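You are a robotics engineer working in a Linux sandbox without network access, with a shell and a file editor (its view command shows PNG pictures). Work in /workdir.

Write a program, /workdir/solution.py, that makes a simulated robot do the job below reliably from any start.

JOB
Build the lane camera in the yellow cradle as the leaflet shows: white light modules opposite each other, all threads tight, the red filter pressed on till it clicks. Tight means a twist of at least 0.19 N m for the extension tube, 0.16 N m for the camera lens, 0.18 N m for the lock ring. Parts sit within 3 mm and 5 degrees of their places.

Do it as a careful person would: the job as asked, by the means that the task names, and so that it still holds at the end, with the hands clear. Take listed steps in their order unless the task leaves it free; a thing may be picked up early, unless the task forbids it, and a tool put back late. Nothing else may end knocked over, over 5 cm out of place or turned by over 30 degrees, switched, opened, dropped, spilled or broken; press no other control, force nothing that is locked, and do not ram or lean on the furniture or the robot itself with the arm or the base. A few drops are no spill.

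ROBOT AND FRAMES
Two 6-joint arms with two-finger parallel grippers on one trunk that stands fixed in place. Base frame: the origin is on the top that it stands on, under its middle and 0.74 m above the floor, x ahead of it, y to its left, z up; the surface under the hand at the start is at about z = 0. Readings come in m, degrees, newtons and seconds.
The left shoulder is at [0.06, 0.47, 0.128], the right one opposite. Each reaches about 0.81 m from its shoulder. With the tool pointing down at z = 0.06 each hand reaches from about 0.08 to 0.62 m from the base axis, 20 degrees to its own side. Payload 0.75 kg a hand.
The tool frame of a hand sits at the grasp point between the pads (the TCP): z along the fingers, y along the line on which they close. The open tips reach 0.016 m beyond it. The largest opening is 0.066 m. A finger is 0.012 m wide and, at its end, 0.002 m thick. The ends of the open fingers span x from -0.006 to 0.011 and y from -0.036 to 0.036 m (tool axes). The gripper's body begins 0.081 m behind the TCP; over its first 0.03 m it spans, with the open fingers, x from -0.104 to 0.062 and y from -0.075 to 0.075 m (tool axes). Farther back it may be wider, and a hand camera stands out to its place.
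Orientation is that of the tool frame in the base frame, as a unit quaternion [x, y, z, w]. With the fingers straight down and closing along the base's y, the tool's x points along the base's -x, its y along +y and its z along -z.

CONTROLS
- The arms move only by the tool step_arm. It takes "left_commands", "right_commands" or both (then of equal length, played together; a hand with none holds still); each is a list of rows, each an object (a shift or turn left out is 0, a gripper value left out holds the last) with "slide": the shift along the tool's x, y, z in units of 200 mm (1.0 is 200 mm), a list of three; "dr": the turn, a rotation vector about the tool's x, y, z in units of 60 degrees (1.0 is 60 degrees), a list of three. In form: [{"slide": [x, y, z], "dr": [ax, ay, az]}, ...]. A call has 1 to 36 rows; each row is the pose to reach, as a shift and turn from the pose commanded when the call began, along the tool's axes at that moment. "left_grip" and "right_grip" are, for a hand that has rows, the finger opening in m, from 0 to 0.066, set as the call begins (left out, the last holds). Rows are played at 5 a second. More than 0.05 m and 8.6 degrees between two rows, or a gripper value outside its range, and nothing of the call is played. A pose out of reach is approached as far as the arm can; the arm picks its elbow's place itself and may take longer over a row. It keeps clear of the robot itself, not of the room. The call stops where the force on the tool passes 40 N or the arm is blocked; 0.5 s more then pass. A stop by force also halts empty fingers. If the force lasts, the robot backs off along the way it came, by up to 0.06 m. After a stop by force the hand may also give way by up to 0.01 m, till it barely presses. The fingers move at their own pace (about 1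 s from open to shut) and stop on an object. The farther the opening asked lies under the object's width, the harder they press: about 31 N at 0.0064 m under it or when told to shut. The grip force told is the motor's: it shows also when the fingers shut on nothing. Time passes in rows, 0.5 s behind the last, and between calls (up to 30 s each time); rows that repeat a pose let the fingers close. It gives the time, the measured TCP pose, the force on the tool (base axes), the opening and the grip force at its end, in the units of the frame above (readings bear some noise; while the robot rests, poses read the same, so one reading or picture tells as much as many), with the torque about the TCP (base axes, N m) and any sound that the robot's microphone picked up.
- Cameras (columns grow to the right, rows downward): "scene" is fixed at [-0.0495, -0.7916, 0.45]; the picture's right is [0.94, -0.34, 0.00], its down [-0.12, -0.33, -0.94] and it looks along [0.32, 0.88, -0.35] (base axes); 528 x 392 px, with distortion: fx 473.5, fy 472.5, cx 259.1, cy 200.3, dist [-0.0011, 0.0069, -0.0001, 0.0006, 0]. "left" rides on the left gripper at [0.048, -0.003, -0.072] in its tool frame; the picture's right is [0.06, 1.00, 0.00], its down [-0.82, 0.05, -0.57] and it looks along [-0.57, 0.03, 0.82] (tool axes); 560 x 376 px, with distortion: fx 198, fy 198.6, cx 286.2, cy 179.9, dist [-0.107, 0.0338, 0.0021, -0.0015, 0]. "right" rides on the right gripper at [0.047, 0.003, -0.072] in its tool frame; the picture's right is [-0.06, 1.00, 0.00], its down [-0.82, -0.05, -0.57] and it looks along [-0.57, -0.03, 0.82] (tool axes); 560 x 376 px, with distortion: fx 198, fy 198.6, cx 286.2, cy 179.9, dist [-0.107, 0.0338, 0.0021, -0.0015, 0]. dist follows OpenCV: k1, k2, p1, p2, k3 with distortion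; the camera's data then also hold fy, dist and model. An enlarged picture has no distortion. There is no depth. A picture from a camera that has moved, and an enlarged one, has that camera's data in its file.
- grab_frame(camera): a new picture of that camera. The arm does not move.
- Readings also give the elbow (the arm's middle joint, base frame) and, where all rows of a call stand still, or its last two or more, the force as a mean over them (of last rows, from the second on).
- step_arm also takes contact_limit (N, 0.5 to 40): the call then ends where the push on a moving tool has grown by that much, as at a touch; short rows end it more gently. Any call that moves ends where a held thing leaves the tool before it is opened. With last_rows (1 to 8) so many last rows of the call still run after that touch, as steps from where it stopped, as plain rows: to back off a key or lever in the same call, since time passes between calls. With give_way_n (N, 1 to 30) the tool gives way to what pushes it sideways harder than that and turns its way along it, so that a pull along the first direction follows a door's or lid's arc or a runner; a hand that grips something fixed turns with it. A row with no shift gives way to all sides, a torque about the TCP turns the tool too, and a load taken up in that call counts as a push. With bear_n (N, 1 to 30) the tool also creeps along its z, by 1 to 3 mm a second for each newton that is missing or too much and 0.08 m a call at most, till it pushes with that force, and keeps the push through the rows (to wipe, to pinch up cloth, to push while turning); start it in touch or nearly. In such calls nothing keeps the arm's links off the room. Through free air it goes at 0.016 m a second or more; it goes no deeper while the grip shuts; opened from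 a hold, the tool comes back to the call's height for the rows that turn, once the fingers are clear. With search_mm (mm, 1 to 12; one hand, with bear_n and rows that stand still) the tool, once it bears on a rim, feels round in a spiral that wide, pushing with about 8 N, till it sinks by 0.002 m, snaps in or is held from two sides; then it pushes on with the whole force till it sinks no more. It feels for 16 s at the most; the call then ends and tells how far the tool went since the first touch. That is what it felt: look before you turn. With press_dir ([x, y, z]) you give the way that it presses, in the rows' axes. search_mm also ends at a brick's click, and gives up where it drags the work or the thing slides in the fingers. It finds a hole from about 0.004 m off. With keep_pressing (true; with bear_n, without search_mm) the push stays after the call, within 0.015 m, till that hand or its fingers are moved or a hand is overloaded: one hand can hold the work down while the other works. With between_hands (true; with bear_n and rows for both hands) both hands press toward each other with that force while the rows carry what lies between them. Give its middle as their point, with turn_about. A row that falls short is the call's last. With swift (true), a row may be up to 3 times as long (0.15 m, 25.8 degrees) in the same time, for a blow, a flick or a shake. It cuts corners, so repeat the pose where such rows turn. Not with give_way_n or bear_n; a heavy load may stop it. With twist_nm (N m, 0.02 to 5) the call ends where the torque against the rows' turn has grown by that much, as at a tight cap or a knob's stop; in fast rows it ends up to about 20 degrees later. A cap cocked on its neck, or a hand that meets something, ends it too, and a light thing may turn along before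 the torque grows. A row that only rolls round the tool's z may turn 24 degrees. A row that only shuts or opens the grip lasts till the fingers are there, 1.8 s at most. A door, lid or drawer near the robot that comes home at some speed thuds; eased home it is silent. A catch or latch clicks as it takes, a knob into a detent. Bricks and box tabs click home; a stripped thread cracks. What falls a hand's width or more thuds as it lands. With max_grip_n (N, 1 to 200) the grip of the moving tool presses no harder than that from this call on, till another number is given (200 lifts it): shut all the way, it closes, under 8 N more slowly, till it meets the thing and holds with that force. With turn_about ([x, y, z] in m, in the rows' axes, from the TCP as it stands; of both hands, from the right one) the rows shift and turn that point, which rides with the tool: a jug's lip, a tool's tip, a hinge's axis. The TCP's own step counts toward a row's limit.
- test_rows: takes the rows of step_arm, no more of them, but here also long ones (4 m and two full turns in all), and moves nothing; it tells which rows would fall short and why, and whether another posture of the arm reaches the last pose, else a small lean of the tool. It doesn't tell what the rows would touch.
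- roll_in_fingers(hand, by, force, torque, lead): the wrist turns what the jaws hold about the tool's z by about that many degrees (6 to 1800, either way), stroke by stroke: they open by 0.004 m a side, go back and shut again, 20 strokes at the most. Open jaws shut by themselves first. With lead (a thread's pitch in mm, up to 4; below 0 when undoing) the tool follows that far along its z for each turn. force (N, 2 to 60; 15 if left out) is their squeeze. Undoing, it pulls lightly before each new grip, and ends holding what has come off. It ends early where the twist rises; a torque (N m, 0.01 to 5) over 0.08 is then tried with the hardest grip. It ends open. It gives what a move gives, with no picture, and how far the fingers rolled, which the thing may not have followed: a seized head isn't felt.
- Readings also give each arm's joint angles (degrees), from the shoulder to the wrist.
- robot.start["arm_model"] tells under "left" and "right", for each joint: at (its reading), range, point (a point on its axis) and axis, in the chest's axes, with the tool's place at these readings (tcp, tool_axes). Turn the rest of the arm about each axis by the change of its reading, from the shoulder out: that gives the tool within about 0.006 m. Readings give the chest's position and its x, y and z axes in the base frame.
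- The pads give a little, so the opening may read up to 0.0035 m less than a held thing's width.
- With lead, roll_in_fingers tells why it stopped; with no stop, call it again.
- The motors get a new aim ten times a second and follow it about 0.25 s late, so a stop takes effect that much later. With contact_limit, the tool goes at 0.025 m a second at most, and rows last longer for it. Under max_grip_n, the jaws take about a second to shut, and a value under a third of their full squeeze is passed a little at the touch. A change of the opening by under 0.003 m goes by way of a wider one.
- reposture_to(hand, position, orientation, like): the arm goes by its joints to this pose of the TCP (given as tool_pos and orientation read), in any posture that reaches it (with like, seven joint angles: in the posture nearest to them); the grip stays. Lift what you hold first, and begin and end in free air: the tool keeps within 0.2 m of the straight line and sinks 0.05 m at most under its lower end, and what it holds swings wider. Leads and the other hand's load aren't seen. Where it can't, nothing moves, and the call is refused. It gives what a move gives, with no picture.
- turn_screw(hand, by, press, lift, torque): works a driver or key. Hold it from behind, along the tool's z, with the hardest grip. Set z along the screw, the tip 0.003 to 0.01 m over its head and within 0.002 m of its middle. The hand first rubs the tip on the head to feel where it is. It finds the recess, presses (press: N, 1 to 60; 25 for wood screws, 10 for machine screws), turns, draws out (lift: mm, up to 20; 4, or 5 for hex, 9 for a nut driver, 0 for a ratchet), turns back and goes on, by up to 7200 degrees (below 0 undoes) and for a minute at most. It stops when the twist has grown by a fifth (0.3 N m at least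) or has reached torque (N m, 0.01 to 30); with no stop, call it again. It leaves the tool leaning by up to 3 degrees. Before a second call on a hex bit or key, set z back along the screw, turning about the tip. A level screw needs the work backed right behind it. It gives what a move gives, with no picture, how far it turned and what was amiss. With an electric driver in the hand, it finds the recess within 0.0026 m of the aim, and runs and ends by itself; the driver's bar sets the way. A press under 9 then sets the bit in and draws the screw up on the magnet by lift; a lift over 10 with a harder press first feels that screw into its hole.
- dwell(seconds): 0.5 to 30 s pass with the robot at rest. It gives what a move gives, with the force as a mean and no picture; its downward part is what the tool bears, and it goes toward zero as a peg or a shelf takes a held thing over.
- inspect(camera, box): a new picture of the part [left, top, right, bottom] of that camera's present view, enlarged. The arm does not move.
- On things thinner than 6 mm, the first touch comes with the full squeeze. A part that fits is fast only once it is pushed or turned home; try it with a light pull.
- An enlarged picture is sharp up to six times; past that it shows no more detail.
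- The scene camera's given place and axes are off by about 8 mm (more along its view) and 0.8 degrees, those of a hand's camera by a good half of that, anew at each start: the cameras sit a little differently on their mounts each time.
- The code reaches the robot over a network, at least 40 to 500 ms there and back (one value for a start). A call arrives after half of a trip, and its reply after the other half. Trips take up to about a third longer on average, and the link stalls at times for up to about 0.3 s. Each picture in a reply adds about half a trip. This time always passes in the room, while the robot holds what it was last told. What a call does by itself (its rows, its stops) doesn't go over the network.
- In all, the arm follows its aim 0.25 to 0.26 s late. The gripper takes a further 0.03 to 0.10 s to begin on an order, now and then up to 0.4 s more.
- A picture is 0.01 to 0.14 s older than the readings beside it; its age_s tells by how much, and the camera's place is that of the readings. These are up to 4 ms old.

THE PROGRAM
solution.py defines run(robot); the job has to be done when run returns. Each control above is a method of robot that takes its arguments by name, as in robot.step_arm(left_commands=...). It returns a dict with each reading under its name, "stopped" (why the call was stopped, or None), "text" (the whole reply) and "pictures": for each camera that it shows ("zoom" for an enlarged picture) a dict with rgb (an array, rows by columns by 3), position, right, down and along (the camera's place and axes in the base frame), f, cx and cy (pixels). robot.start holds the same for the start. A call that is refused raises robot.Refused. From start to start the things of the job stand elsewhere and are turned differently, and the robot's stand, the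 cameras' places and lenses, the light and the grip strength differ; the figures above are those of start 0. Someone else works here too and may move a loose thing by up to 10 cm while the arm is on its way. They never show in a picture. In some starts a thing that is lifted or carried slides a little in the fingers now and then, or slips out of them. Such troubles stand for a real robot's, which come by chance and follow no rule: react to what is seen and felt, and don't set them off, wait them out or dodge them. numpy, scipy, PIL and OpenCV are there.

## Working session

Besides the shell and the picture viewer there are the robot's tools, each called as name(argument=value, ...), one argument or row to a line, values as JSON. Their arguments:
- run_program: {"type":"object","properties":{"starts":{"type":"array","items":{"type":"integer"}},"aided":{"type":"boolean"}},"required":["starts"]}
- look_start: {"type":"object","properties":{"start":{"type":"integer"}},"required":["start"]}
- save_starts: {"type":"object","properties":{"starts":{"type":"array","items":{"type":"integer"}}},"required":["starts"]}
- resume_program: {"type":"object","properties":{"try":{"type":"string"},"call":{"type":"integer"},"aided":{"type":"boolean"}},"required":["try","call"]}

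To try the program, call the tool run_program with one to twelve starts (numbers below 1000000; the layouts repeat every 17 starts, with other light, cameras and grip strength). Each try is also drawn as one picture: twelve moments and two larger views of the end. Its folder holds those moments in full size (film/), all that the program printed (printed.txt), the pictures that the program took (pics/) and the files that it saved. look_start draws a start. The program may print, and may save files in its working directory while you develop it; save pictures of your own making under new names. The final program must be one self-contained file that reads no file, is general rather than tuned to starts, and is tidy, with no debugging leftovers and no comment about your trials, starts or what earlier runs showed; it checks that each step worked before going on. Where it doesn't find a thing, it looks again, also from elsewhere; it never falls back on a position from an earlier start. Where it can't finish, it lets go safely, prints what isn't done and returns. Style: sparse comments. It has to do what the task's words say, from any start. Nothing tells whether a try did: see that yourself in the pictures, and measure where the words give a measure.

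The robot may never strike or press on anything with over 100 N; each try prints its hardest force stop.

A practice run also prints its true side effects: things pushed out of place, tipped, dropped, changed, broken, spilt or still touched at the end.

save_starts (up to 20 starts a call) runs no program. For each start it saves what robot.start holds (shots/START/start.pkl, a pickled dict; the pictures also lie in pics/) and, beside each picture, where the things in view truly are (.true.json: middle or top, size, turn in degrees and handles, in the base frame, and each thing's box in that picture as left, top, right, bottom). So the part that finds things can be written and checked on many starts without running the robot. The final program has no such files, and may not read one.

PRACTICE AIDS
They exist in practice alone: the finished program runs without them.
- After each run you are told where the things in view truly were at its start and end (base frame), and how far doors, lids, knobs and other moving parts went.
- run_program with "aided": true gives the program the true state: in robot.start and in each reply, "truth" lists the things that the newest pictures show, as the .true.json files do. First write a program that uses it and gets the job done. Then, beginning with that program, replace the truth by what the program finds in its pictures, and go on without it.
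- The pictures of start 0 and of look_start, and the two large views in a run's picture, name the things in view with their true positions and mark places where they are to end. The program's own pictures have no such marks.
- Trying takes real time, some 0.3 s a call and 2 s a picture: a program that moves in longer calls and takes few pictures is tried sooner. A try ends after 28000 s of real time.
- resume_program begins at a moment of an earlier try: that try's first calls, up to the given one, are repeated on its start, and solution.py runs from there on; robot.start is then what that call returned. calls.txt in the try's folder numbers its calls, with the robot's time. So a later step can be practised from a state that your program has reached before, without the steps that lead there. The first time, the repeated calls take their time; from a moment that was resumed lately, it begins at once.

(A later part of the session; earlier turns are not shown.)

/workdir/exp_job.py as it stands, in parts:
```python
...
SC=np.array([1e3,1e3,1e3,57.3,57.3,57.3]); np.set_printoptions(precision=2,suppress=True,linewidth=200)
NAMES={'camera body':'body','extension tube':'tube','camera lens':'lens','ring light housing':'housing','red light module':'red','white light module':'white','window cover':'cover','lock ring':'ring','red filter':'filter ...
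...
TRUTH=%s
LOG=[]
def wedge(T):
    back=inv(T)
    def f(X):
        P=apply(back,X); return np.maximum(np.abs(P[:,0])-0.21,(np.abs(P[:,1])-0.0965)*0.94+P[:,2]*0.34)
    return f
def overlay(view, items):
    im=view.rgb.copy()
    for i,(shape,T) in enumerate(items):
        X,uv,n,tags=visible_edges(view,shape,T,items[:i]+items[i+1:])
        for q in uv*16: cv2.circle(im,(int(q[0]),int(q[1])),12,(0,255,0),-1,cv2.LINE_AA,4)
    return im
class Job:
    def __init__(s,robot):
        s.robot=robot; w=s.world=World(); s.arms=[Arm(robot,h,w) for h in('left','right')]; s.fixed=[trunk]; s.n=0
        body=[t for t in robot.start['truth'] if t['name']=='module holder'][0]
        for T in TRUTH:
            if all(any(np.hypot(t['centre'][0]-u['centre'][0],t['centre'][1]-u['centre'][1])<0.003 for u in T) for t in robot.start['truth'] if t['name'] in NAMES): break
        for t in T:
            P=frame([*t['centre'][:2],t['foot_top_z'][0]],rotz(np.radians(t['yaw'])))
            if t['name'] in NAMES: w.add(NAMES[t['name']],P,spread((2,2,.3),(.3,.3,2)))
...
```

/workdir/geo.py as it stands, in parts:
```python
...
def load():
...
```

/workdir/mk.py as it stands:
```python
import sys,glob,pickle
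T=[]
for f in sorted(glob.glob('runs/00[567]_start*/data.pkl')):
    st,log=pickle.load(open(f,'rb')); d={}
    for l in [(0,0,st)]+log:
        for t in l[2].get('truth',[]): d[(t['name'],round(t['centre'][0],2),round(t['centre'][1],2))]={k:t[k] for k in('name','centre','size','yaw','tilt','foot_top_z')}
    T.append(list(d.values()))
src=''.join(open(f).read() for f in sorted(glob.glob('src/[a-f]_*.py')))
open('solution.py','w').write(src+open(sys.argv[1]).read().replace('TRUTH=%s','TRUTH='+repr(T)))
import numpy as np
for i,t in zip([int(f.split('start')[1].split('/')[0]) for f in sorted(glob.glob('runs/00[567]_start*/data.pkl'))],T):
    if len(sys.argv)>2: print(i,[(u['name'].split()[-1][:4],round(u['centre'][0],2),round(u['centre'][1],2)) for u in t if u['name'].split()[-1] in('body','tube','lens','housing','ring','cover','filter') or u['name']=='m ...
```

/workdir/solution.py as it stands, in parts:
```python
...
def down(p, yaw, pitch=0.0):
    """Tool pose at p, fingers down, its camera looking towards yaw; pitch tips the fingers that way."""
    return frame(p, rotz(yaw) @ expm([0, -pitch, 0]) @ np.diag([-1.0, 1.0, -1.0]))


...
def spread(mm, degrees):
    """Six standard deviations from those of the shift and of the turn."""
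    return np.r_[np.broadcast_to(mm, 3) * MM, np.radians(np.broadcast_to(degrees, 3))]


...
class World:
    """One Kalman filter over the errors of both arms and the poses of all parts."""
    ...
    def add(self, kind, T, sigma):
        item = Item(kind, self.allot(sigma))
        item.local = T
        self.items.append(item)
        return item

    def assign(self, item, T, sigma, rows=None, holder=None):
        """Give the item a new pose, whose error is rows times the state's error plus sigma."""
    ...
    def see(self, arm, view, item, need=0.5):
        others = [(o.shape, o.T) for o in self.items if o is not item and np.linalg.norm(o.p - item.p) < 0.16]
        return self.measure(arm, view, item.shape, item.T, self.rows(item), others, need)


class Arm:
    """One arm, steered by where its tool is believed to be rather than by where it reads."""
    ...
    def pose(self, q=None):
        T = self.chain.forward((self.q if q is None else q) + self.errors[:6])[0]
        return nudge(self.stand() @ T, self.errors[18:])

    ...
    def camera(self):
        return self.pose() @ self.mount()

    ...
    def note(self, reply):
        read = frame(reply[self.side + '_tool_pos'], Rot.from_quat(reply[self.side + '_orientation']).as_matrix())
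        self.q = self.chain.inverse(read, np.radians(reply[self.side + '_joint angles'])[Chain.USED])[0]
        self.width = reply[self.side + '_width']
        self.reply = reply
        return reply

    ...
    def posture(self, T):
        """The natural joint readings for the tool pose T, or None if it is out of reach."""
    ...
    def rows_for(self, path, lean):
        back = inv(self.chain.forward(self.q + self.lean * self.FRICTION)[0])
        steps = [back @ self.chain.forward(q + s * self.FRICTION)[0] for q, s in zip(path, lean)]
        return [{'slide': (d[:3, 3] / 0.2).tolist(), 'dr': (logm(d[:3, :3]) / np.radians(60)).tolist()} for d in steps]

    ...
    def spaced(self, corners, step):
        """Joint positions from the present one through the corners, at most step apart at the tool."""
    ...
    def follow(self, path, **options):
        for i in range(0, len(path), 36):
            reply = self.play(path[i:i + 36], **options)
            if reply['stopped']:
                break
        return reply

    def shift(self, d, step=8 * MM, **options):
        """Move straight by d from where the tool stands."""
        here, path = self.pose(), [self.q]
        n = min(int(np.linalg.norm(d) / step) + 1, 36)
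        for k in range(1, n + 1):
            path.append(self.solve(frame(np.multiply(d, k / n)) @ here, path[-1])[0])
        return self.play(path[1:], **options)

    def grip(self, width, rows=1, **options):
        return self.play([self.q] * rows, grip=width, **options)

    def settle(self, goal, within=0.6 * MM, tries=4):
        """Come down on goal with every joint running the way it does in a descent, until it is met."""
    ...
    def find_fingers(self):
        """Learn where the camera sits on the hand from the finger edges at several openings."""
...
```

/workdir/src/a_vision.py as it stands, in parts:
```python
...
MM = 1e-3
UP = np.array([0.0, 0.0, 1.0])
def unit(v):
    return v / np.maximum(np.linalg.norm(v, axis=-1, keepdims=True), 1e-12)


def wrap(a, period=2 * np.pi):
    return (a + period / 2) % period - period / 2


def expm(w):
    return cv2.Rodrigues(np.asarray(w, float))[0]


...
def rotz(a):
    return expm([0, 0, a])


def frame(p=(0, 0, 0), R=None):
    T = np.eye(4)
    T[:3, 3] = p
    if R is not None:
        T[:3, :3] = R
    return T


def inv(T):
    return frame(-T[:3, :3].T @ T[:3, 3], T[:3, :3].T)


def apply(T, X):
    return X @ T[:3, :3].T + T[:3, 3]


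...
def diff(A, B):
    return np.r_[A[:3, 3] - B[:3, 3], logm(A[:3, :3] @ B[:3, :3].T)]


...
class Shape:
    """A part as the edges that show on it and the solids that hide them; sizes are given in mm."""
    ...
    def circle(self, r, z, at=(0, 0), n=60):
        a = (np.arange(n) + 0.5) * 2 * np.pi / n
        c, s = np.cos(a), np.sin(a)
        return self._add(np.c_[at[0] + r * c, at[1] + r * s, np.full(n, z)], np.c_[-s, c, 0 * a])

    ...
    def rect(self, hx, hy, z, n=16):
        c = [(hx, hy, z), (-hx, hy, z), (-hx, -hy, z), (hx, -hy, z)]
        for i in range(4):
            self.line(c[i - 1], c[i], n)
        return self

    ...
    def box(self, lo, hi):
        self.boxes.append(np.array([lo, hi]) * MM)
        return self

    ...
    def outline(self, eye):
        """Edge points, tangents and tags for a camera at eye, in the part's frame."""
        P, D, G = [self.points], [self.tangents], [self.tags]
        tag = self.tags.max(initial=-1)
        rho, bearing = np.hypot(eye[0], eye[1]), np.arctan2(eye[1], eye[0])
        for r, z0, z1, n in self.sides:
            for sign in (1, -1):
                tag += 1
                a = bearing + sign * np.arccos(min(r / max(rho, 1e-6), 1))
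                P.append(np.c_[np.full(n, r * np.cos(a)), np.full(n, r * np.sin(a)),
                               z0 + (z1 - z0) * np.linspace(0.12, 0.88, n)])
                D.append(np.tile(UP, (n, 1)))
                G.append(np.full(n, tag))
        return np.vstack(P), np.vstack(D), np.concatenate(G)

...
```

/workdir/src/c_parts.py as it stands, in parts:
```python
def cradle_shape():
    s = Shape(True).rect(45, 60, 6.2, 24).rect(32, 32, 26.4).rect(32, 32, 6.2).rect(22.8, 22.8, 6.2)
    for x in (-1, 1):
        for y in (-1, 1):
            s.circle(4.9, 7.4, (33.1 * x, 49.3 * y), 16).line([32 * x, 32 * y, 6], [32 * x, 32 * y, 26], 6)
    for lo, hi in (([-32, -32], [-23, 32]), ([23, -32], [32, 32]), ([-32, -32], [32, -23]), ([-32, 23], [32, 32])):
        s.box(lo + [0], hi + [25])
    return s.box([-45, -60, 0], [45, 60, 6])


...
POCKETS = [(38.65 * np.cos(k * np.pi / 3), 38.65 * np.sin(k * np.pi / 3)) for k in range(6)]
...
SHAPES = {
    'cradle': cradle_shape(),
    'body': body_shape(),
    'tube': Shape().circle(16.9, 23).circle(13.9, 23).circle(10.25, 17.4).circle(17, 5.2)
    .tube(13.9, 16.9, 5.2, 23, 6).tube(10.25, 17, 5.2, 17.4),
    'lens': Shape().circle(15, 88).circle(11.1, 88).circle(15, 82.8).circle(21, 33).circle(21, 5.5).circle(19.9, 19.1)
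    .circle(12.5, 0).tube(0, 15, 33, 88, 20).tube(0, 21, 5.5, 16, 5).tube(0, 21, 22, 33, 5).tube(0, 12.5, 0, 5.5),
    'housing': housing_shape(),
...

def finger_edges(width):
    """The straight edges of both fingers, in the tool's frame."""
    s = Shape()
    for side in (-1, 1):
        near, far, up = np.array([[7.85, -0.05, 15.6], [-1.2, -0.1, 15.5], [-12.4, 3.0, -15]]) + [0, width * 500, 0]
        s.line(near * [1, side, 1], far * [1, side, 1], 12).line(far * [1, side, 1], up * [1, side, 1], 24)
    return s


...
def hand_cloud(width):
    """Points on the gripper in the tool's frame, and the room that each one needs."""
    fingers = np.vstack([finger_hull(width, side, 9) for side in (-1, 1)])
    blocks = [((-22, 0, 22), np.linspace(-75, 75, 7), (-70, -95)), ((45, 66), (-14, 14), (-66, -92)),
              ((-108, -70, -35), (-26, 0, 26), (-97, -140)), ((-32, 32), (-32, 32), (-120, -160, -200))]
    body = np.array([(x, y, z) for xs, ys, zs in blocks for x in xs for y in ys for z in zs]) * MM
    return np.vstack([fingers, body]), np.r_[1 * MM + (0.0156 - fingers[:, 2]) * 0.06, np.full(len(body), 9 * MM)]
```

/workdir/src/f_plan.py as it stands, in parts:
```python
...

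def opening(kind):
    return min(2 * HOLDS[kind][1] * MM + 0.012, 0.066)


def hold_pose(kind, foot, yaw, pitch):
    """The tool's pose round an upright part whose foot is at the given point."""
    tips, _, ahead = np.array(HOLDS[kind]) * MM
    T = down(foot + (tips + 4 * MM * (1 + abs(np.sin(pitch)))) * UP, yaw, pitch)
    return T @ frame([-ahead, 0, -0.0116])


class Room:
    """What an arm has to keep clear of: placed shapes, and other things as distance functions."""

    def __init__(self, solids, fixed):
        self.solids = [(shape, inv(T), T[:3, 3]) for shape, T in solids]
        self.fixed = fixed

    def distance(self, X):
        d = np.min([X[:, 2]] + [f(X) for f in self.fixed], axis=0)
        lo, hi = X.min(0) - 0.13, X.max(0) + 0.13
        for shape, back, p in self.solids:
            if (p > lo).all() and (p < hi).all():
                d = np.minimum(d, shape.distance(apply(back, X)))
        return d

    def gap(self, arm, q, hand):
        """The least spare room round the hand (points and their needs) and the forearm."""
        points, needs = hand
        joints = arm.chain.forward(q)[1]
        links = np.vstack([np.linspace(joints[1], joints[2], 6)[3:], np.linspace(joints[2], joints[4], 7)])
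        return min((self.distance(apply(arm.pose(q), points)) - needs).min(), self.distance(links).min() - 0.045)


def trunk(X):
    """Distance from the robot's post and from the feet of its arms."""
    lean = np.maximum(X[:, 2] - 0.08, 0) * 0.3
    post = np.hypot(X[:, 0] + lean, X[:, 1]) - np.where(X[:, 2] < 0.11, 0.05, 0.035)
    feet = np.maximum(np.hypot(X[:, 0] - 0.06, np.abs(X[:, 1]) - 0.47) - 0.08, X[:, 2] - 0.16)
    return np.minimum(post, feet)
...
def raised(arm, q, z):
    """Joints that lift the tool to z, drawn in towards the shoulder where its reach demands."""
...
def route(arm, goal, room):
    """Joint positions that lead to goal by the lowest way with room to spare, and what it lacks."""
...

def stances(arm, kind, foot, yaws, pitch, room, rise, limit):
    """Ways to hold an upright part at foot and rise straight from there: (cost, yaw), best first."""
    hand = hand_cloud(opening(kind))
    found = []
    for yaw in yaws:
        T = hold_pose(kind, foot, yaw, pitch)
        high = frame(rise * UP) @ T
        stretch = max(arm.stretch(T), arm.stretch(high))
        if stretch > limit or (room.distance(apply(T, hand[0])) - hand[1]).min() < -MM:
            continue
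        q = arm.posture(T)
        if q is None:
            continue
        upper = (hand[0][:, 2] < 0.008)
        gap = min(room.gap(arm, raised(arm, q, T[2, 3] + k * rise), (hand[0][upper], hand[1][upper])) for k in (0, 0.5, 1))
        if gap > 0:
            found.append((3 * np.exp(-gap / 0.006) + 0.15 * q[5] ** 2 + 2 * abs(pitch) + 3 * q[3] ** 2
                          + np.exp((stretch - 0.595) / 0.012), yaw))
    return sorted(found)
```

View /workdir/tmp/m.png

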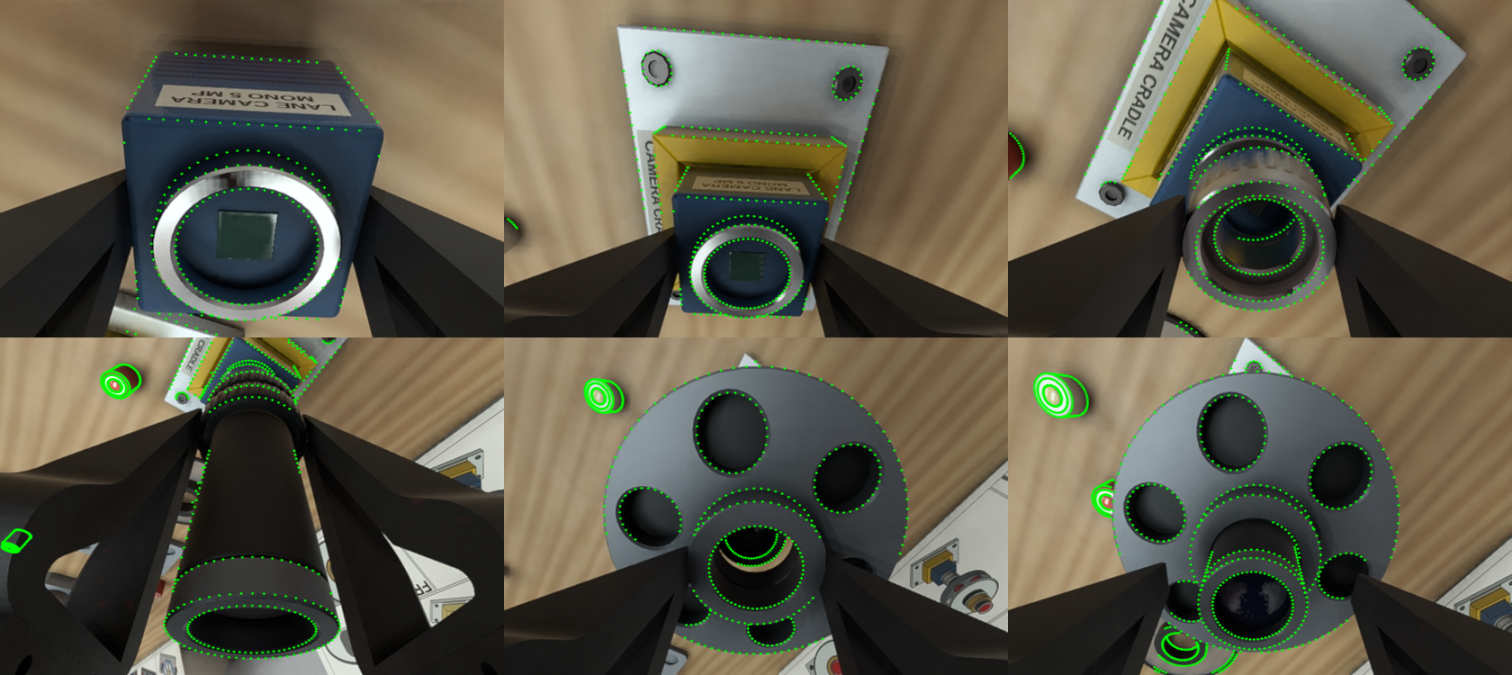

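```bash
cd /workdir && python3 - <<'EOF'
s=open('src/a_vision.py').read()
s=s.replace('''def frame(p=''','''def align(a, b):
    """The least rotation that takes the unit vector a to b."""
    axis = np.cross(a, b)
    return expm(unit(axis) * np.arctan2(np.linalg.norm(axis), a @ b))


def bearing(v):
    return np.arctan2(v[1], v[0])


def frame(p=''',1)
s=s.replace("rho, bearing = np.hypot(eye[0], eye[1]), np.arctan2(eye[1], eye[0])","rho = np.hypot(eye[0], eye[1])").replace("a = bearing + sign","a = bearing(eye) + sign")
open('src/a_vision.py','w').write(s)
s=open('src/c_parts.py').read()
s=s.replace("s = Shape(True).rect(45, 60, 6.2, 24).rect(32, 32, 26.4).rect(32, 32, 6.2).rect(22.8, 22.8, 6.2)","s = Shape(True).rect(45, 60, 8, 24).rect(32, 32, 28.2).rect(32, 32, 8).rect(22.8, 22.8, 8)")
s=s.replace("4.9, 7.4,","4.9, 9.2,").replace("32 * y, 6], [32 * x, 32 * y, 26]","32 * y, 8], [32 * x, 32 * y, 28]").replace("hi + [25]","hi + [27]").replace("[45, 60, 6]","[45, 60, 8]")
s=s.replace(".circle(21, 33)",".circle(21, 31)").replace("0, 15, 33, 88","0, 15, 31, 88").replace("0, 21, 22, 33","0, 21, 22, 31")
s=s.replace('''

def finger_edges''','''
# All in mm. height; the finger tips' height over the foot, half the width held there, and the height that is held
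# when the part lies; the part that it goes on, its foot's height on that one, and how far it slides home.
Part = namedtuple('Part', 'name height tips half waist base seat entry')
PARTS = {
    'body': Part('camera body', 52, 28, 22, 28, 'cradle', 8, 20.2),
    'tube': Part('extension tube', 23, 9, 17, 13, 'body', 47, 5),
    'lens': Part('camera lens', 88, 10, 21, 27, 'tube', 17.5, 5.5),
    'housing': Part('ring light housing', 28, 16.5, 22.9, 20, 'lens', 31, 57),
    'white': Part('white light module', 22.5, 12.5, 10, 12, 'housing', 5, 8.7),
    'red': Part('red light module', 22.5, 12.5, 10, 12, 'housing', 5, 8.7),
    'cover': Part('window cover', 15, 6, 23.9, 9, 'housing', 28, 29),
    'ring': Part('lock ring', 13, 3, 22, 6.5, 'cover', 15, 14),
    'filter': Part('red filter', 17, 8, 16, 11, 'lens', 82.5, 6.5),
}
TIGHT = {'tube': 0.19, 'lens': 0.16, 'ring': 0.18}


def finger_edges''')
open('src/c_parts.py','w').write(s)
s=open('src/a_vision.py').read()
s=s.replace("import numpy as np\nimport cv2\n","from collections import namedtuple\n\nimport cv2\nimport numpy as np\n")
open('src/a_vision.py','w').write(s)

s=open('src/f_plan.py').read()
a=s.index("class Room:"); b=s.index("def stances(")
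s='''

def opening(kind):
    return min(2 * PARTS[kind].half * MM + 0.012, 0.066)


def upright(T):
    return T[2, 2] > 0.7


def hold_pose(kind, T, yaw, pitch):
    """The tool's pose round a part that rests at T; yaw is rounded to what the part allows."""
    part = PARTS[kind]
    if not upright(T):
        yaw += wrap(bearing(T[:3, 2]) - yaw, np.pi) if T[2, 2] > -0.7 else 0
        return down(apply(T, part.waist * MM * UP), yaw, pitch) @ frame([-0.003, 0, -0.0096])
    if kind == 'body':
        yaw += wrap(bearing(T[:3, 0]) - yaw, np.pi / 2)
    tool = down(apply(T, (part.tips + 4 + 4 * abs(np.sin(pitch))) * MM * UP), yaw, pitch)
    if T[2, 2] < np.cos(np.radians(3)):
        tool = frame(tool[:3, 3], align(UP, T[:3, 2]) @ tool[:3, :3])
    return tool @ frame([0 if kind in TIGHT and not pitch else -0.003, 0, -0.0116])


def carry_pose(local, foot, yaw, axis=UP):
    """The tool's pose, heading for yaw, that brings a part held at local to foot with its axis along axis."""
    R = down(foot, yaw)[:3, :3]
    R = expm(R[:, 1] * np.arctan2(np.cross(R @ local[:3, 2], axis) @ R[:, 1], (R @ local[:3, 2]) @ axis)) @ R
    R = align(R @ local[:3, 2], axis) @ R
    return frame(foot - R @ local[:3, 3], R)


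def headroom(kind, T):
    """How far the tool rises from its hold till the finger tips are well over the part."""
    part = PARTS[kind]
    return ((part.height - part.tips if upright(T) else part.half + 6) + 12) * MM


'''+s[a:b]+'''def stance(arm, T, kind, room, rise):
    """What it costs to stand at T with open fingers and rise straight from there; inf if it can't be done."""
    stretch = max(arm.stretch(T), arm.stretch(frame(rise * UP) @ T))
    if stretch > 0.602:
        return np.inf
    points, needs = hand_cloud(opening(kind))
    if (room.distance(apply(T, points)) - needs).min() < -MM:
        return np.inf
    q = arm.posture(T)
    if q is None:
        return np.inf
    upper = (points[points[:, 2] < 0.008], needs[points[:, 2] < 0.008])
    gap = min(room.gap(arm, raised(arm, q, T[2, 3] + k * rise), upper) for k in (0, 0.5, 1))
    if gap < 0:
        return np.inf
    return 3 * np.exp(-gap / 0.006) + 0.15 * q[5] ** 2 + 2 * q[3] ** 2 + 3 * (1 + T[2, 2]) \\
        + np.exp((stretch - 0.595) / 0.012)
'''
open('src/f_plan.py','w').write(s)
EOF
cat > src/h_job.py <<'EOF'


class Retry(Exception):
    """Something is not as it should be; the step has to be begun again."""


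class Impossible(Exception):
    """The job can't be taken any further."""


Hold = namedtuple('Hold', 'cost arm yaw pitch')
YAWS = np.radians(np.arange(0, 360, 15))


def cheapest(options):
    options = [o for o in options if o[0] < np.inf]
    return min(options, key=lambda o: o[0]) if options else None


class Job(Bench):
    def holds(self, kind, T, room, pitches, arms=None):
        """The best way for each arm and pitch to take hold of a part at T, best first."""
        yaws = YAWS
        if kind == 'body' and upright(T):
            yaws = bearing(T[:3, 0]) + np.arange(4) * np.pi / 2
        elif abs(T[2, 2]) < 0.7:
            yaws = bearing(T[:3, 2]) + np.array([0, np.pi])
        found = [cheapest(Hold(stance(arm, hold_pose(kind, T, yaw, pitch), kind, room, headroom(kind, T)), arm, yaw, pitch)
                          for yaw in yaws) for arm in arms or self.arms for pitch in np.radians(pitches)]
        return sorted(filter(None, found), key=lambda h: h.cost)

    def seat(self, kind, pocket=None):
        """Where the part belongs, by what is known of the part under it."""
        part = PARTS[kind]
        base = self.of(part.base)[0].T
        x, y = (0, 0) if pocket is None else POCKETS[pocket]
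        return frame(apply(base, np.array([x, y, part.seat]) * MM), rotz(bearing(base[:3, 0])))

    def fittings(self, kind, pockets, room):
        """For each arm that can, the best way to fit the part: {arm: (cost, yaw, pocket)}."""
        rise = PARTS[kind].entry * MM + 0.012
        ways = {}
        for arm in self.arms:
            options = []
            for pocket in pockets:
                T = self.seat(kind, pocket)
                yaws = YAWS
                if kind == 'body':
                    yaws = bearing(T[:3, 0]) + np.arange(4) * np.pi / 2
                elif pocket is not None:
                    yaws = bearing(T[:3, 0]) + pocket * np.pi / 3 + np.array([0, np.pi])
                options += [(stance(arm, hold_pose(kind, T, yaw, 0), kind, room, rise), yaw, pocket) for yaw in yaws]
            ways[arm] = cheapest(options)
        return {arm: way for arm, way in ways.items() if way}

    def spots(self, item, room, takers):
        """Free places on the bench for the part, the roomiest within the takers' reach first."""
        X = np.array([(x, y, 0) for x in np.arange(0.1, 0.5, 0.015) for y in np.arange(-0.36, 0.37, 0.015)])
        size = np.linalg.norm(item.shape.points[:, :2], axis=1).max() if upright(item.T) else 0.05
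        free = room.aside(X + 0.008 * UP) - size
        tall = room.aside(X + 0.115 * UP)
        reach = np.min([np.linalg.norm((X - arm.shoulder)[:, :2], axis=1) for arm in takers], axis=0)
        cost = 4 * np.exp(-free / 0.015) + 4 * np.exp((0.06 - tall) / 0.025) + np.exp((reach - 0.56) / 0.015) \
            + np.exp((0.3 - reach) / 0.02) + np.linalg.norm(X - item.p, axis=1)
        order = np.argsort(cost)
        return X[order[(free[order] > 0.015) & (reach[order] < 0.585)]]

    def relocate(self, item, takers, later=None):
        """Stand the part upright where one of the takers can lift it straight, in the room as it will be later."""
        kind, room = item.kind, self.room([item])
        later = later or room
        pitches = (0, 15, 30, 45, -15, -30, -45) if upright(item.T) else (45, -45, 35, -35, 20, -20, 0)
        holds = self.holds(kind, item.T, room, pitches)
        if not holds:
            raise Impossible(f'the {PARTS[kind].name} lies where no hand can take it')
        locals_ = [inv(hold_pose(kind, item.T, h.yaw, h.pitch)) @ item.T for h in holds]
        rise = headroom(kind, np.eye(4))
        spots = self.spots(item, later, takers)
        for hold, local in [(h, local) for h, local in zip(holds, locals_) if local[2, 2] < -0.55]:
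            near = np.linalg.norm((spots - hold.arm.shoulder)[:, :2], axis=1) < 0.585 + 0.19 * abs(local[0, 2])
            for spot in thinned(spots[near], 0.03, 12):
                way = cheapest((stance(hold.arm, carry_pose(local, spot, yaw), kind, room, rise), yaw) for yaw in YAWS)
                if way and self.holds(kind, frame(spot, rotz(way[1])), later, [0], takers):
                    self.pick(item, hold)
                    return self.set_down(hold.arm, spot, way[1])
        if upright(item.T):
            raise Impossible(f'there is no room to hand the {PARTS[kind].name} over')
        for hold, local in zip(holds, locals_):
            for spot in thinned(self.spots(item, room, [hold.arm]), 0.04, 12):
                outward = bearing(spot - hold.arm.shoulder)
                axis = rotz(outward) @ [-1, 0, 0]
                foot = spot + PARTS[kind].half * MM * UP - PARTS[kind].waist * MM * axis
                way = cheapest((stance(hold.arm, carry_pose(local, foot, yaw, axis), kind, room, 0.04), yaw)
                               for yaw in (outward, outward + np.pi))
                if way and self.holds(kind, frame(foot, align(UP, axis)), room, (45, -45), [hold.arm]):
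                    if np.allclose((carry_pose(local, foot, way[1], axis) @ local)[:3, 2], axis):
                        self.pick(item, hold)
                        return self.set_down(hold.arm, foot, way[1], axis)
        raise Impossible(f'there is no room to stand the {PARTS[kind].name} up')

    def pick(self, item, hold):
        arm, kind = hold.arm, item.kind
        self.take_turn(arm)

        def goal(rise=0.0):
            return frame(rise * UP) @ hold_pose(kind, item.T, hold.yaw, hold.pitch)
        rise = headroom(kind, item.T)
        arm.grip(opening(kind))
        turning = 5 if item.shape.angular or not upright(item.T) else 0.1
        self.world.assign(item, item.T, spread((4, 4, 1.5), (1, 1, turning)))
        self.travel(arm, goal(rise + (0.03 if arm.stretch(goal(rise + 0.03)) < 0.6 else 0)))
        self.look(arm, [item])
        for height in (rise, 0.008):
            arm.settle(goal(height), tries=1)
            self.look(arm, [item])
        arm.settle(goal(), 0.8 * MM)
        arm.grip(0.0, 3)
        local = inv(arm.pose()) @ item.T
        local[1, 3] -= apply(local, PARTS[kind].waist * MM * UP)[1]
        self.world.assign(item, local, spread((2, 0.5, 1), (1, 1.5, 1.5)), holder=arm)
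        arm.held = item
        arm.shift(0.02 * UP)
        self.look(arm, [item])

    def release(self, arm):
        item, arm.held = arm.held, None
        self.world.assign(item, item.T, spread(0.7, (0.7, 0.7, 2)), self.world.rows(item))
        arm.grip(opening(item.kind), 3)

    def set_down(self, arm, foot, yaw, axis=UP):
        item = arm.held
        self.travel(arm, carry_pose(item.local, foot + 0.02 * UP, yaw, axis))
        self.look(arm)
        self.look(arm, [item])
        arm.settle(carry_pose(item.local, foot + 0.005 * UP, yaw, axis), 2 * MM, 2)
        arm.shift(-0.012 * UP, step=0.003, contact_limit=6)
        self.release(arm)
        arm.shift(headroom(item.kind, item.T) * UP)
        self.look(arm, [item])

    def insert(self, arm, yaw, pocket):
        item = arm.held
        kind, part = item.kind, PARTS[item.kind]
        base, entry = self.of(part.base)[0], part.entry * MM

        def goal(rise):
            T = self.seat(kind, pocket)
            heading = yaw
            if kind == 'body':
                heading += wrap(bearing(T[:3, 0]) - bearing((carry_pose(item.local, UP, yaw) @ item.local)[:3, 0]), np.pi / 2)
            return carry_pose(item.local, T[:3, 3] + rise * UP, heading)
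        self.travel(arm, goal(entry + (0.025 if arm.stretch(goal(entry + 0.025)) < 0.6 else 0.012)))
        self.look(arm)
        self.look(arm, [item, base])
        arm.settle(goal(entry + 0.008), tries=1)
        self.look(arm, [item, base])
        arm.settle(goal(entry + 0.003))
        self.look(arm, [item, base])
        arm.settle(goal(entry + 0.003))
        arm.shift(-(entry + 0.01) * UP, step=0.003, contact_limit=8)
        self.look(arm, [item, base])

    def step(self, kind):
        pockets = self.open_pockets(kind)
        for _ in range(4):
            loose = [i for i in self.of(kind) if not i.fitted]
            ways = self.fittings(kind, pockets, self.room())
            if not ways:
                raise Impossible(f'no hand reaches the place of the {PARTS[kind].name}')
            best = cheapest((h.cost + ways[h.arm][0], item, h) for item in loose if upright(item.T)
                            for h in self.holds(kind, item.T, self.room([item]), [0], list(ways)))
            if best:
                break
            self.relocate(loose[0], list(ways))
        _, item, hold = best
        arm = hold.arm
        _, yaw, pocket = ways[arm]
        self.pick(item, hold)
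        self.insert(arm, yaw, pocket)
        self.fasten(arm, item, pocket)
        item.fitted = True
        self.pockets[pocket] = kind

    def open_pockets(self, kind):
        if PARTS[kind].base != 'housing' or kind == 'cover':
            return [None]
        whites = [k for k, colour in self.pockets.items() if colour == 'white']
        if kind == 'white' and whites:
            return [(whites[0] + 3) % 6]
        return [k for k in range(6) if k not in self.pockets]

    def make_room(self):
        """Move what the growing stack would bar the hands from."""
        T = self.of('cradle')[0].T
        stack = []
        for kind in ('body', 'tube', 'lens', 'housing', 'white', 'red', 'cover', 'ring', 'filter'):
            for item in self.of(kind):
                later = self.room([item] + [self.of(k)[0] for k, _ in stack], [(SHAPES[k], Tk) for k, Tk in stack])
                near = np.linalg.norm((item.p - T[:3, 3])[:2]) < 0.2
                if near and stack and upright(item.T) and not self.holds(kind, item.T, later, (0, 15, 30, -15, -30)):
                    self.relocate(item, self.arms, self.room([item], [(SHAPES[k], Tk) for k, Tk in stack]))
            if len(stack) < 4:
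                T = T @ frame(PARTS[kind].seat * MM * UP)
                stack.append((kind, T))


def thinned(points, apart, count):
    """The first few of the points that keep apart from each other."""
    kept = []
    for p in points:
        if len(kept) < count and all(np.linalg.norm(p - k) > apart for k in kept):
            kept.append(p)
    return kept
EOF
cat > src/g_bench.py <<'EOF'


class Bench:
    """The arms and what they know of the things before them."""

    def __init__(self, robot):
        self.robot, self.world = robot, World()
        self.arms = [Arm(robot, side, self.world) for side in ('left', 'right')]
        self.fixed, self.pockets, self.parked = [trunk], {}, set()

    def of(self, kind):
        return [item for item in self.world.items if item.kind == kind]

    def room(self, without=(), extra=()):
        solids = [(i.shape, i.T) for i in self.world.items if i.holder is None and i not in without]
        return Room(solids + list(extra), self.fixed)

    def travel(self, arm, T):
        q = arm.posture(T)
        if q is None:
            raise Retry('out of reach')
        corners, lack = route(arm, q, self.room())
        self.parked.discard(arm)
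        reply = arm.follow(arm.spaced(corners, 0.03))
        return lack, reply['stopped']

    def park(self, arm):
        if arm not in self.parked:
            self.travel(arm, down([0.24, 0.88 * arm.shoulder[1], 0.24], 0))
            self.parked.add(arm)

    def take_turn(self, arm):
        for other in self.arms:
            if other is not arm:
                self.park(other)

    def look(self, arm, items=()):
        """Take a picture of the items, or a whole one, and learn from every known part in it."""
        view = arm.look(np.vstack([apply(i.T, i.shape.points) for i in items]) if items else None)
        rest = [i for i in self.world.items if i not in items and i.holder in (None, arm)
                and np.linalg.norm(i.p - view.T[:3, 3]) < 0.45]
        return view, {i: self.world.see(arm, view, i) for i in list(items) + sorted(rest, key=lambda i: -len(i.shape.points))}
EOF
python3 - <<'EOF'
s=open('/workdir/src/f_plan.py').read()
s=s.replace('''    def distance(self, X):
        d = np.min([X[:, 2]] + [f(X) for f in self.fixed], axis=0)
''','''    def distance(self, X):
        return np.minimum(self.aside(X), X[:, 2])

    def aside(self, X):
        """Distance from everything but the bench's top."""
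        d = np.min([f(X) for f in self.fixed], axis=0)
''')
open('/workdir/src/f_plan.py','w').write(s)
s=open('/workdir/exp_job.py').read()
head=s[:s.index('class Job:')]
head='\n'.join(l for l in head.split('\n') if not l.startswith(('TOP=','SEAT=')))
open('/workdir/dbg.py','w').write(head+'''
def extra(r):
    return '|'.join(l[:110] for l in r['text'].split('\\n') if not l.startswith(('left_','right_','chest','clock','left j','right j')))
class Dev(Job):
    n=0; tag=''
    def init_truth(s):
        robot,w=s.robot,s.world
        body=[t for t in robot.start['truth'] if t['name']=='module holder'][0]
        for T in TRUTH:
            if all(any(np.hypot(t['centre'][0]-u['centre'][0],t['centre'][1]-u['centre'][1])<0.003 for u in T) for t in robot.start['truth'] if t['name'] in NAMES): break
        for t in T:
            P=frame([*t['centre'][:2],t['foot_top_z'][0]],rotz(np.radians(t['yaw'])))
            if t['name'] in NAMES: w.add(NAMES[t['name']],P,spread((2,2,.3),(.3,.3,2)))
            elif t['name']=='leaflet': s.fixed.append(wedge(P))
            else:
                sh=Shape().box(np.array(t['size'])*[-500,-500,0],np.array(t['size'])*[500,500,1000]); s.fixed.append(lambda X,sh=sh,b=inv(P): sh.distance(apply(b,X)))
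        w.add('cradle',frame([body['centre'][0]+0.005,body['centre'][1]+0.29,0]),spread((6,3,.1),(.1,.1,1.5)))
    def look(s,arm,items=()):
        before={i:inv(arm.camera())@i.T for i in items}
        view,met=super().look(arm,items)
        s.n+=1; tag=s.tag
        print(' look',s.n,tag,arm.side[0],'; '.join(f"{i.kind} {m:.2f}"+(f" {diff(inv(arm.camera())@i.T,before[i])[:3]*1e3}" if i in items else '') for i,m in met.items() if i in items or m>.3))
        im=overlay(view,[(i.shape,i.T) for i in met]); cv2.imwrite(f'v{s.n:03d}_{tag}.jpg',im[...,::-1])
        LOG.append(dict(n=s.n,tag=tag,side=arm.side,q=arm.q,jpg=cv2.imencode('.png',view.rgb)[1],f=view.f,c=view.c,dist=view.dist,T=view.T,read=view.read,clear=np.packbits(view.clear),tool=arm.pose(),width=arm.width,items=[(s.world.items.index(i),i.kind,i.T,i.holder is not None,m) for i,m in met.items()]))
        return view,met
    def travel(s,arm,T):
        r=super().travel(arm,T)
        if r and(r[0]>0 or r[1]): print('  TRAVEL',r)
    def say(s,arm,tag,d=None):
        r=arm.reply; h=arm.side
        print(f"  {tag}: t={r['clock']} F={r[h+'_wrist_force']} tq={r[h+'_torque']} w={arm.width} g={r[h+'_gripper_force']}", '' if d is None else d*SC, extra(r))
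    def pick(s,item,hold):
        s.tag=item.kind+'_pick'; print('PICK',item.kind,item.p*1e3,hold.arm.side,np.degrees([hold.yaw,hold.pitch]),round(hold.cost,2)); super().pick(item,hold); s.say(hold.arm,'picked'); print('  local',item.local[:3,3]*1e3,item.local[:3,2])
    def set_down(s,arm,foot,yaw,axis=UP):
        item=arm.held; s.tag=item.kind+'_down'; print('DOWN',foot*1e3,np.degrees(yaw).round(),axis); super().set_down(arm,foot,yaw,axis); print('  at',item.p*1e3,item.T[:3,2])
    def insert(s,arm,yaw,pocket):
        item=arm.held; s.tag=item.kind+'_in'; print('INSERT',np.degrees(yaw).round(),pocket); super().insert(arm,yaw,pocket); s.say(arm,'in',diff(item.T,s.seat(item.kind,pocket)))
    def true(s,name):
        r=s.robot.grab_frame(camera=s.last.side)
        print('  TRUE',[(NAMES[t['name']],t['centre'],t['foot_top_z'],t['yaw'],t['tilt']) for t in r['truth'] if t['name'] in NAMES and np.hypot(*(t['centre'][:2]-s.of('cradle')[0].p[:2]))<.05 and NAMES[t['name']] in name])
    def calibrate(s,arm):
        sg=np.sign(arm.shoulder[1]); s.take_turn(arm); s.tag='cal'
        for k,(x,y,z,yaw,pitch) in enumerate([(.22,.22,.24,-.3,0),(.25,.05,.2,-1.2,0),(.2,.1,.2,.5,0),(.3,.3,.18,-1.9,0.2),(.35,.15,.16,-2.6,0)]):
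            s.travel(arm,down([x,sg*y,z],sg*yaw,pitch))
            if k==0: print('fingers',np.array(arm.find_fingers())); arm.grip(0.066,2)
            s.look(arm)
        print(arm.side,np.degrees(arm.errors[:6]),arm.errors[6:12]*SC,arm.errors[12:18]*SC)
''')
open('/workdir/exp_job.py','w').write('''
class Exp(Dev):
    def fasten(s,arm,item,pocket):
        k=item.kind; s.last=arm; s.tag=k+'_fix'; s.true([k])
        if k=='filter':
            for f in(4,8,12,16,20,25):
                arm.play([arm.q]*8,bear_n=f); s.say(arm,f'press{f}',diff(item.T,s.seat(k))); s.true([k])
                if 'click' in arm.reply['text']: break
        s.release(arm) if k not in TIGHT else None
        if k in TIGHT:
            item2=item; arm.held=None; s.world.assign(item,item.T,spread(.7,1),s.world.rows(item))
            for n in range(5):
                r=arm.note(s.robot.roll_in_fingers(hand=arm.side,by=1080,force=15,torque=0.1,lead=1.3)); s.say(arm,'roll',diff(arm.pose(),s.seat(k))); s.true([k])
                if 'twist' in r['text']: break
            for tq in([.15,.2,.25,.3,.4,.55,.7,.9] if s.strip==k else [.2,.27]):
                r=arm.note(s.robot.roll_in_fingers(hand=arm.side,by=200,force=15,torque=tq,lead=1.3)); s.say(arm,f'roll{tq}'); s.true([k])
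            s.world.assign(item,s.seat(k),spread(1,1),s.world.rows(s.of(PARTS[k].base)[0]))
        arm.shift(headroom(k,item.T)*UP); s.look(arm,[item]); print('  rel',diff(item.T,s.seat(k,pocket))*SC); s.true([k])
def run(robot):
    j=Exp(robot); j.init_truth(); c=j.of('cradle')[0].p; j.strip='ring' if c[1]>.06 else 'tube' if c[1]<0 else None
    try:
        for a in j.arms[::-1]: j.calibrate(a)
        j.make_room()
        for k in('body','tube','lens','housing','white','white','red','red','red','red','cover','ring','filter'): j.step(k)
        for a in j.arms: j.park(a)
    finally: pickle.dump((robot.start,LOG),open('data.pkl','wb'))
''')
s=open('/workdir/mk.py').read()
s=s.replace("src/[a-f]_*.py","src/[a-h]_*.py").replace("src+open(sys.argv[1]).read().replace(","src+(open('dbg.py').read()+open(sys.argv[1]).read()).replace(")
open('/workdir/mk.py','w').write(s)
EOF
python3 mk.py exp_job.py
cat > fake.py <<'EOF'
# dry run of the planning with a perfect fake robot (no pictures)
import sys,pickle,glob,time,numpy as np
import solution as S
from solution import *
class Fake(S.Dev):
    def look(s,arm,items=()): pass
    def say(s,*a): pass
    def fasten(s,arm,item,pocket):
        s.release(arm); item.local=s.seat(item.kind,pocket); arm.shift(headroom(item.kind,item.T)*UP)
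    def set_down(s,arm,foot,yaw,axis=UP):
        it=arm.held; super().set_down(arm,foot,yaw,axis); it.local[:3,3]=foot
def play(a,path,grip=None,**o):
    rows=a.rows_for(path,[a.lean]*len(path)); last=np.eye(4); assert 1<=len(rows)<=36
    for r in rows:
        T=frame(np.array(r['slide'])*.2,expm(np.array(r['dr'])*np.pi/3)); d=diff(T,last); last=T
        if np.linalg.norm(d[:3])>.05 or np.linalg.norm(d[3:])>np.radians(8.6): print('ROW TOO LONG',d)
    a.q=path[-1]; a.width=grip if grip else a.width
    if grip==0: a.width=0.03
    return {'stopped':None}
S.Arm.play=play
for n in sys.argv[1:]:
    class R: start=pickle.load(open(glob.glob(f'runs/00[567]_start{n}/data.pkl')[0],'rb'))[0]
    print('=====',n); t=time.time(); j=Fake(R); j.init_truth()
    try:
        j.make_room()
        for k in('body','tube','lens','housing','white','white','red','red','red','red','cover','ring','filter'): j.step(k)
    except (Impossible,Retry) as e: print('FAIL',repr(e))
    print('time',time.time()-t)
EOF
python3 fake.py 8 7 5 | grep -v "^  local\|^  at"
```

```text
===== 8
PICK body [437.  57.   0.] left [201.   0.] 0.92
INSERT 270.0 None
PICK tube [439. 239.   0.] left [210.   0.] 1.06
INSERT 300.0 None
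PICK lens [229. 409.   0.] left [315.   0.] 0.11
INSERT 300.0 None
PICK housing [153. 167.   0.] left [285.   0.] 0.02
INSERT 300.0 None
PICK white [190.  60.   0.] left [150.   0.] 2.57
INSERT 300.0 2
PICK white [ 133. -164.    0.] right [75.  0.] 0.04
DOWN [145. -15.   0.] 120.0 [0. 0. 1.]
PICK white [145. -15.   0.] left [300.   0.] 0.06
INSERT 300.0 5
PICK red [ 96. -84.   0.] left [285.   0.] 0.34
INSERT 0.0 0
PICK red [ 377. -290.    0.] right [30.  0.] 0.1
DOWN [160. -45.   0.] 75.0 [0. 0. 1.]
PICK red [160. -45.   0.] left [285.   0.] 0.05
INSERT 360.0 3
PICK red [233.  19.   0.] right [75. 30.] 0.53
DOWN [160. -45.   0.] 75.0 [0. 0. 1.]
PICK red [160. -45.   0.] left [285.   0.] 0.05
INSERT 240.0 4
PICK red [ 176. -270.    0.] right [60.  0.] 0.04
DOWN [160. -45.   0.] 75.0 [0. 0. 1.]
PICK red [160. -45.   0.] left [285.   0.] 0.05
INSERT 240.0 1
PICK cover [328. -75.   0.] right [45.  0.] 0.13
DOWN [160. -45.   0.] 75.0 [0. 0. 1.]
PICK cover [160. -45.   0.] left [285.   0.] 0.13
INSERT 300.0 None
PICK ring [302. 211.   0.] left [45.  0.] 1.14
INSERT 300.0 None
  TRAVEL (np.float64(0.0005930640892473013), None)
PICK filter [301. 391.   0.] left [270.   0.] 0.32
INSERT 300.0 None
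time 78.93792581558228
===== 7
PICK body [277. 133.   0.] left [307.   0.] 0.0
INSERT 270.0 None
PICK tube [382. 127.   0.] left [315.   0.] 0.07
INSERT 300.0 None
PICK lens [357. 321.   0.] left [330.   0.] 0.06
INSERT 300.0 None
PICK housing [ 196. -164.    0.] right [60.  0.] 0.02
INSERT 60.0 None
PICK white [187.  16.   0.] right [120.   0.] 0.79
INSERT 420.0 4
PICK white [191. -31.   0.] left [225.   0.] 2.67
INSERT 240.0 1
PICK red [ 167. -315.    0.] right [60.  0.] 0.04
INSERT 480.0 5
PICK red [  75. -290.    0.] right [90.  0.] 0.04
INSERT 360.0 3
PICK red [ 466. -166.    0.] right [30. 30.] 0.58
DOWN [ 490. -360.    0.] 15.0 [0. 0. 1.]
PICK red [ 490. -360.    0.] right [15.  0.] 0.04
INSERT 0.0 0
PICK red [  86. -341.    0.] right [ 75. -30.] 0.49
DOWN [ 160. -150.    0.] 90.0 [0. 0. 1.]
PICK red [ 160. -150.    0.] right [75.  0.] 0.04
INSERT 120.0 2
PICK cover [ 356. -154.    0.] right [330.   0.] 0.39
INSERT 60.0 None
PICK ring [122. -45.   0.] right [120.   0.] 0.27
INSERT 60.0 None
PICK filter [395. -15.   0.] right [135.  30.] 2.6
DOWN [ 400. -180.    0.] 45.0 [0. 0. 1.]
  TRAVEL (np.float64(0.0003262262418168814), None)
PICK filter [ 400. -180.    0.] right [45.  0.] 0.09
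INSERT 60.0 None
time 60.97652816772461
===== 5
PICK body [385. 183.   0.] left [292.   0.] 0.65
INSERT 270.0 None
PICK tube [252. 384.   0.] left [330.   0.] 0.08
INSERT 300.0 None
PICK lens [268. 154.   0.] left [300.   0.] 0.06
INSERT 300.0 None
PICK housing [142. -53.   0.] left [285.   0.] 0.04
INSERT 300.0 None
PICK white [  34. -109.    0.] right [75.  0.] 0.89
INSERT 420.0 4
PICK white [335.  98.   0.] left [255.  15.] 0.98
DOWN [355. 180.   0.] 315.0 [0. 0. 1.]
PICK white [355. 180.   0.] left [315.   0.] 0.05
INSERT 240.0 1
PICK red [ 109. -284.    0.] right [75.  0.] 0.04
INSERT 480.0 5
PICK red [ 415. -273.    0.] right [0. 0.] 0.08
INSERT 360.0 3
PICK red [ 368. -243.    0.] right [60.  0.] 0.07
INSERT 0.0 0
PICK red [ 261. -372.    0.] right [ 75. -15.] 0.33
DOWN [115. -60.   0.] 345.0 [0. 0. 1.]
PICK red [115. -60.   0.] left [300.   0.] 0.21
INSERT 300.0 2
PICK cover [ 339. -101.    0.] right [75.  0.] 0.14
INSERT 15.0 None
PICK ring [ 96. 115.   0.] left [270.   0.] 0.2
INSERT 300.0 None
PICK filter [348.  13.   0.] right [135.  30.] 1.78
DOWN [ 340. -135.    0.] 45.0 [0. 0. 1.]
PICK filter [ 340. -135.    0.] right [45.  0.] 0.09
INSERT 0.0 None
time 81.839608669281
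```

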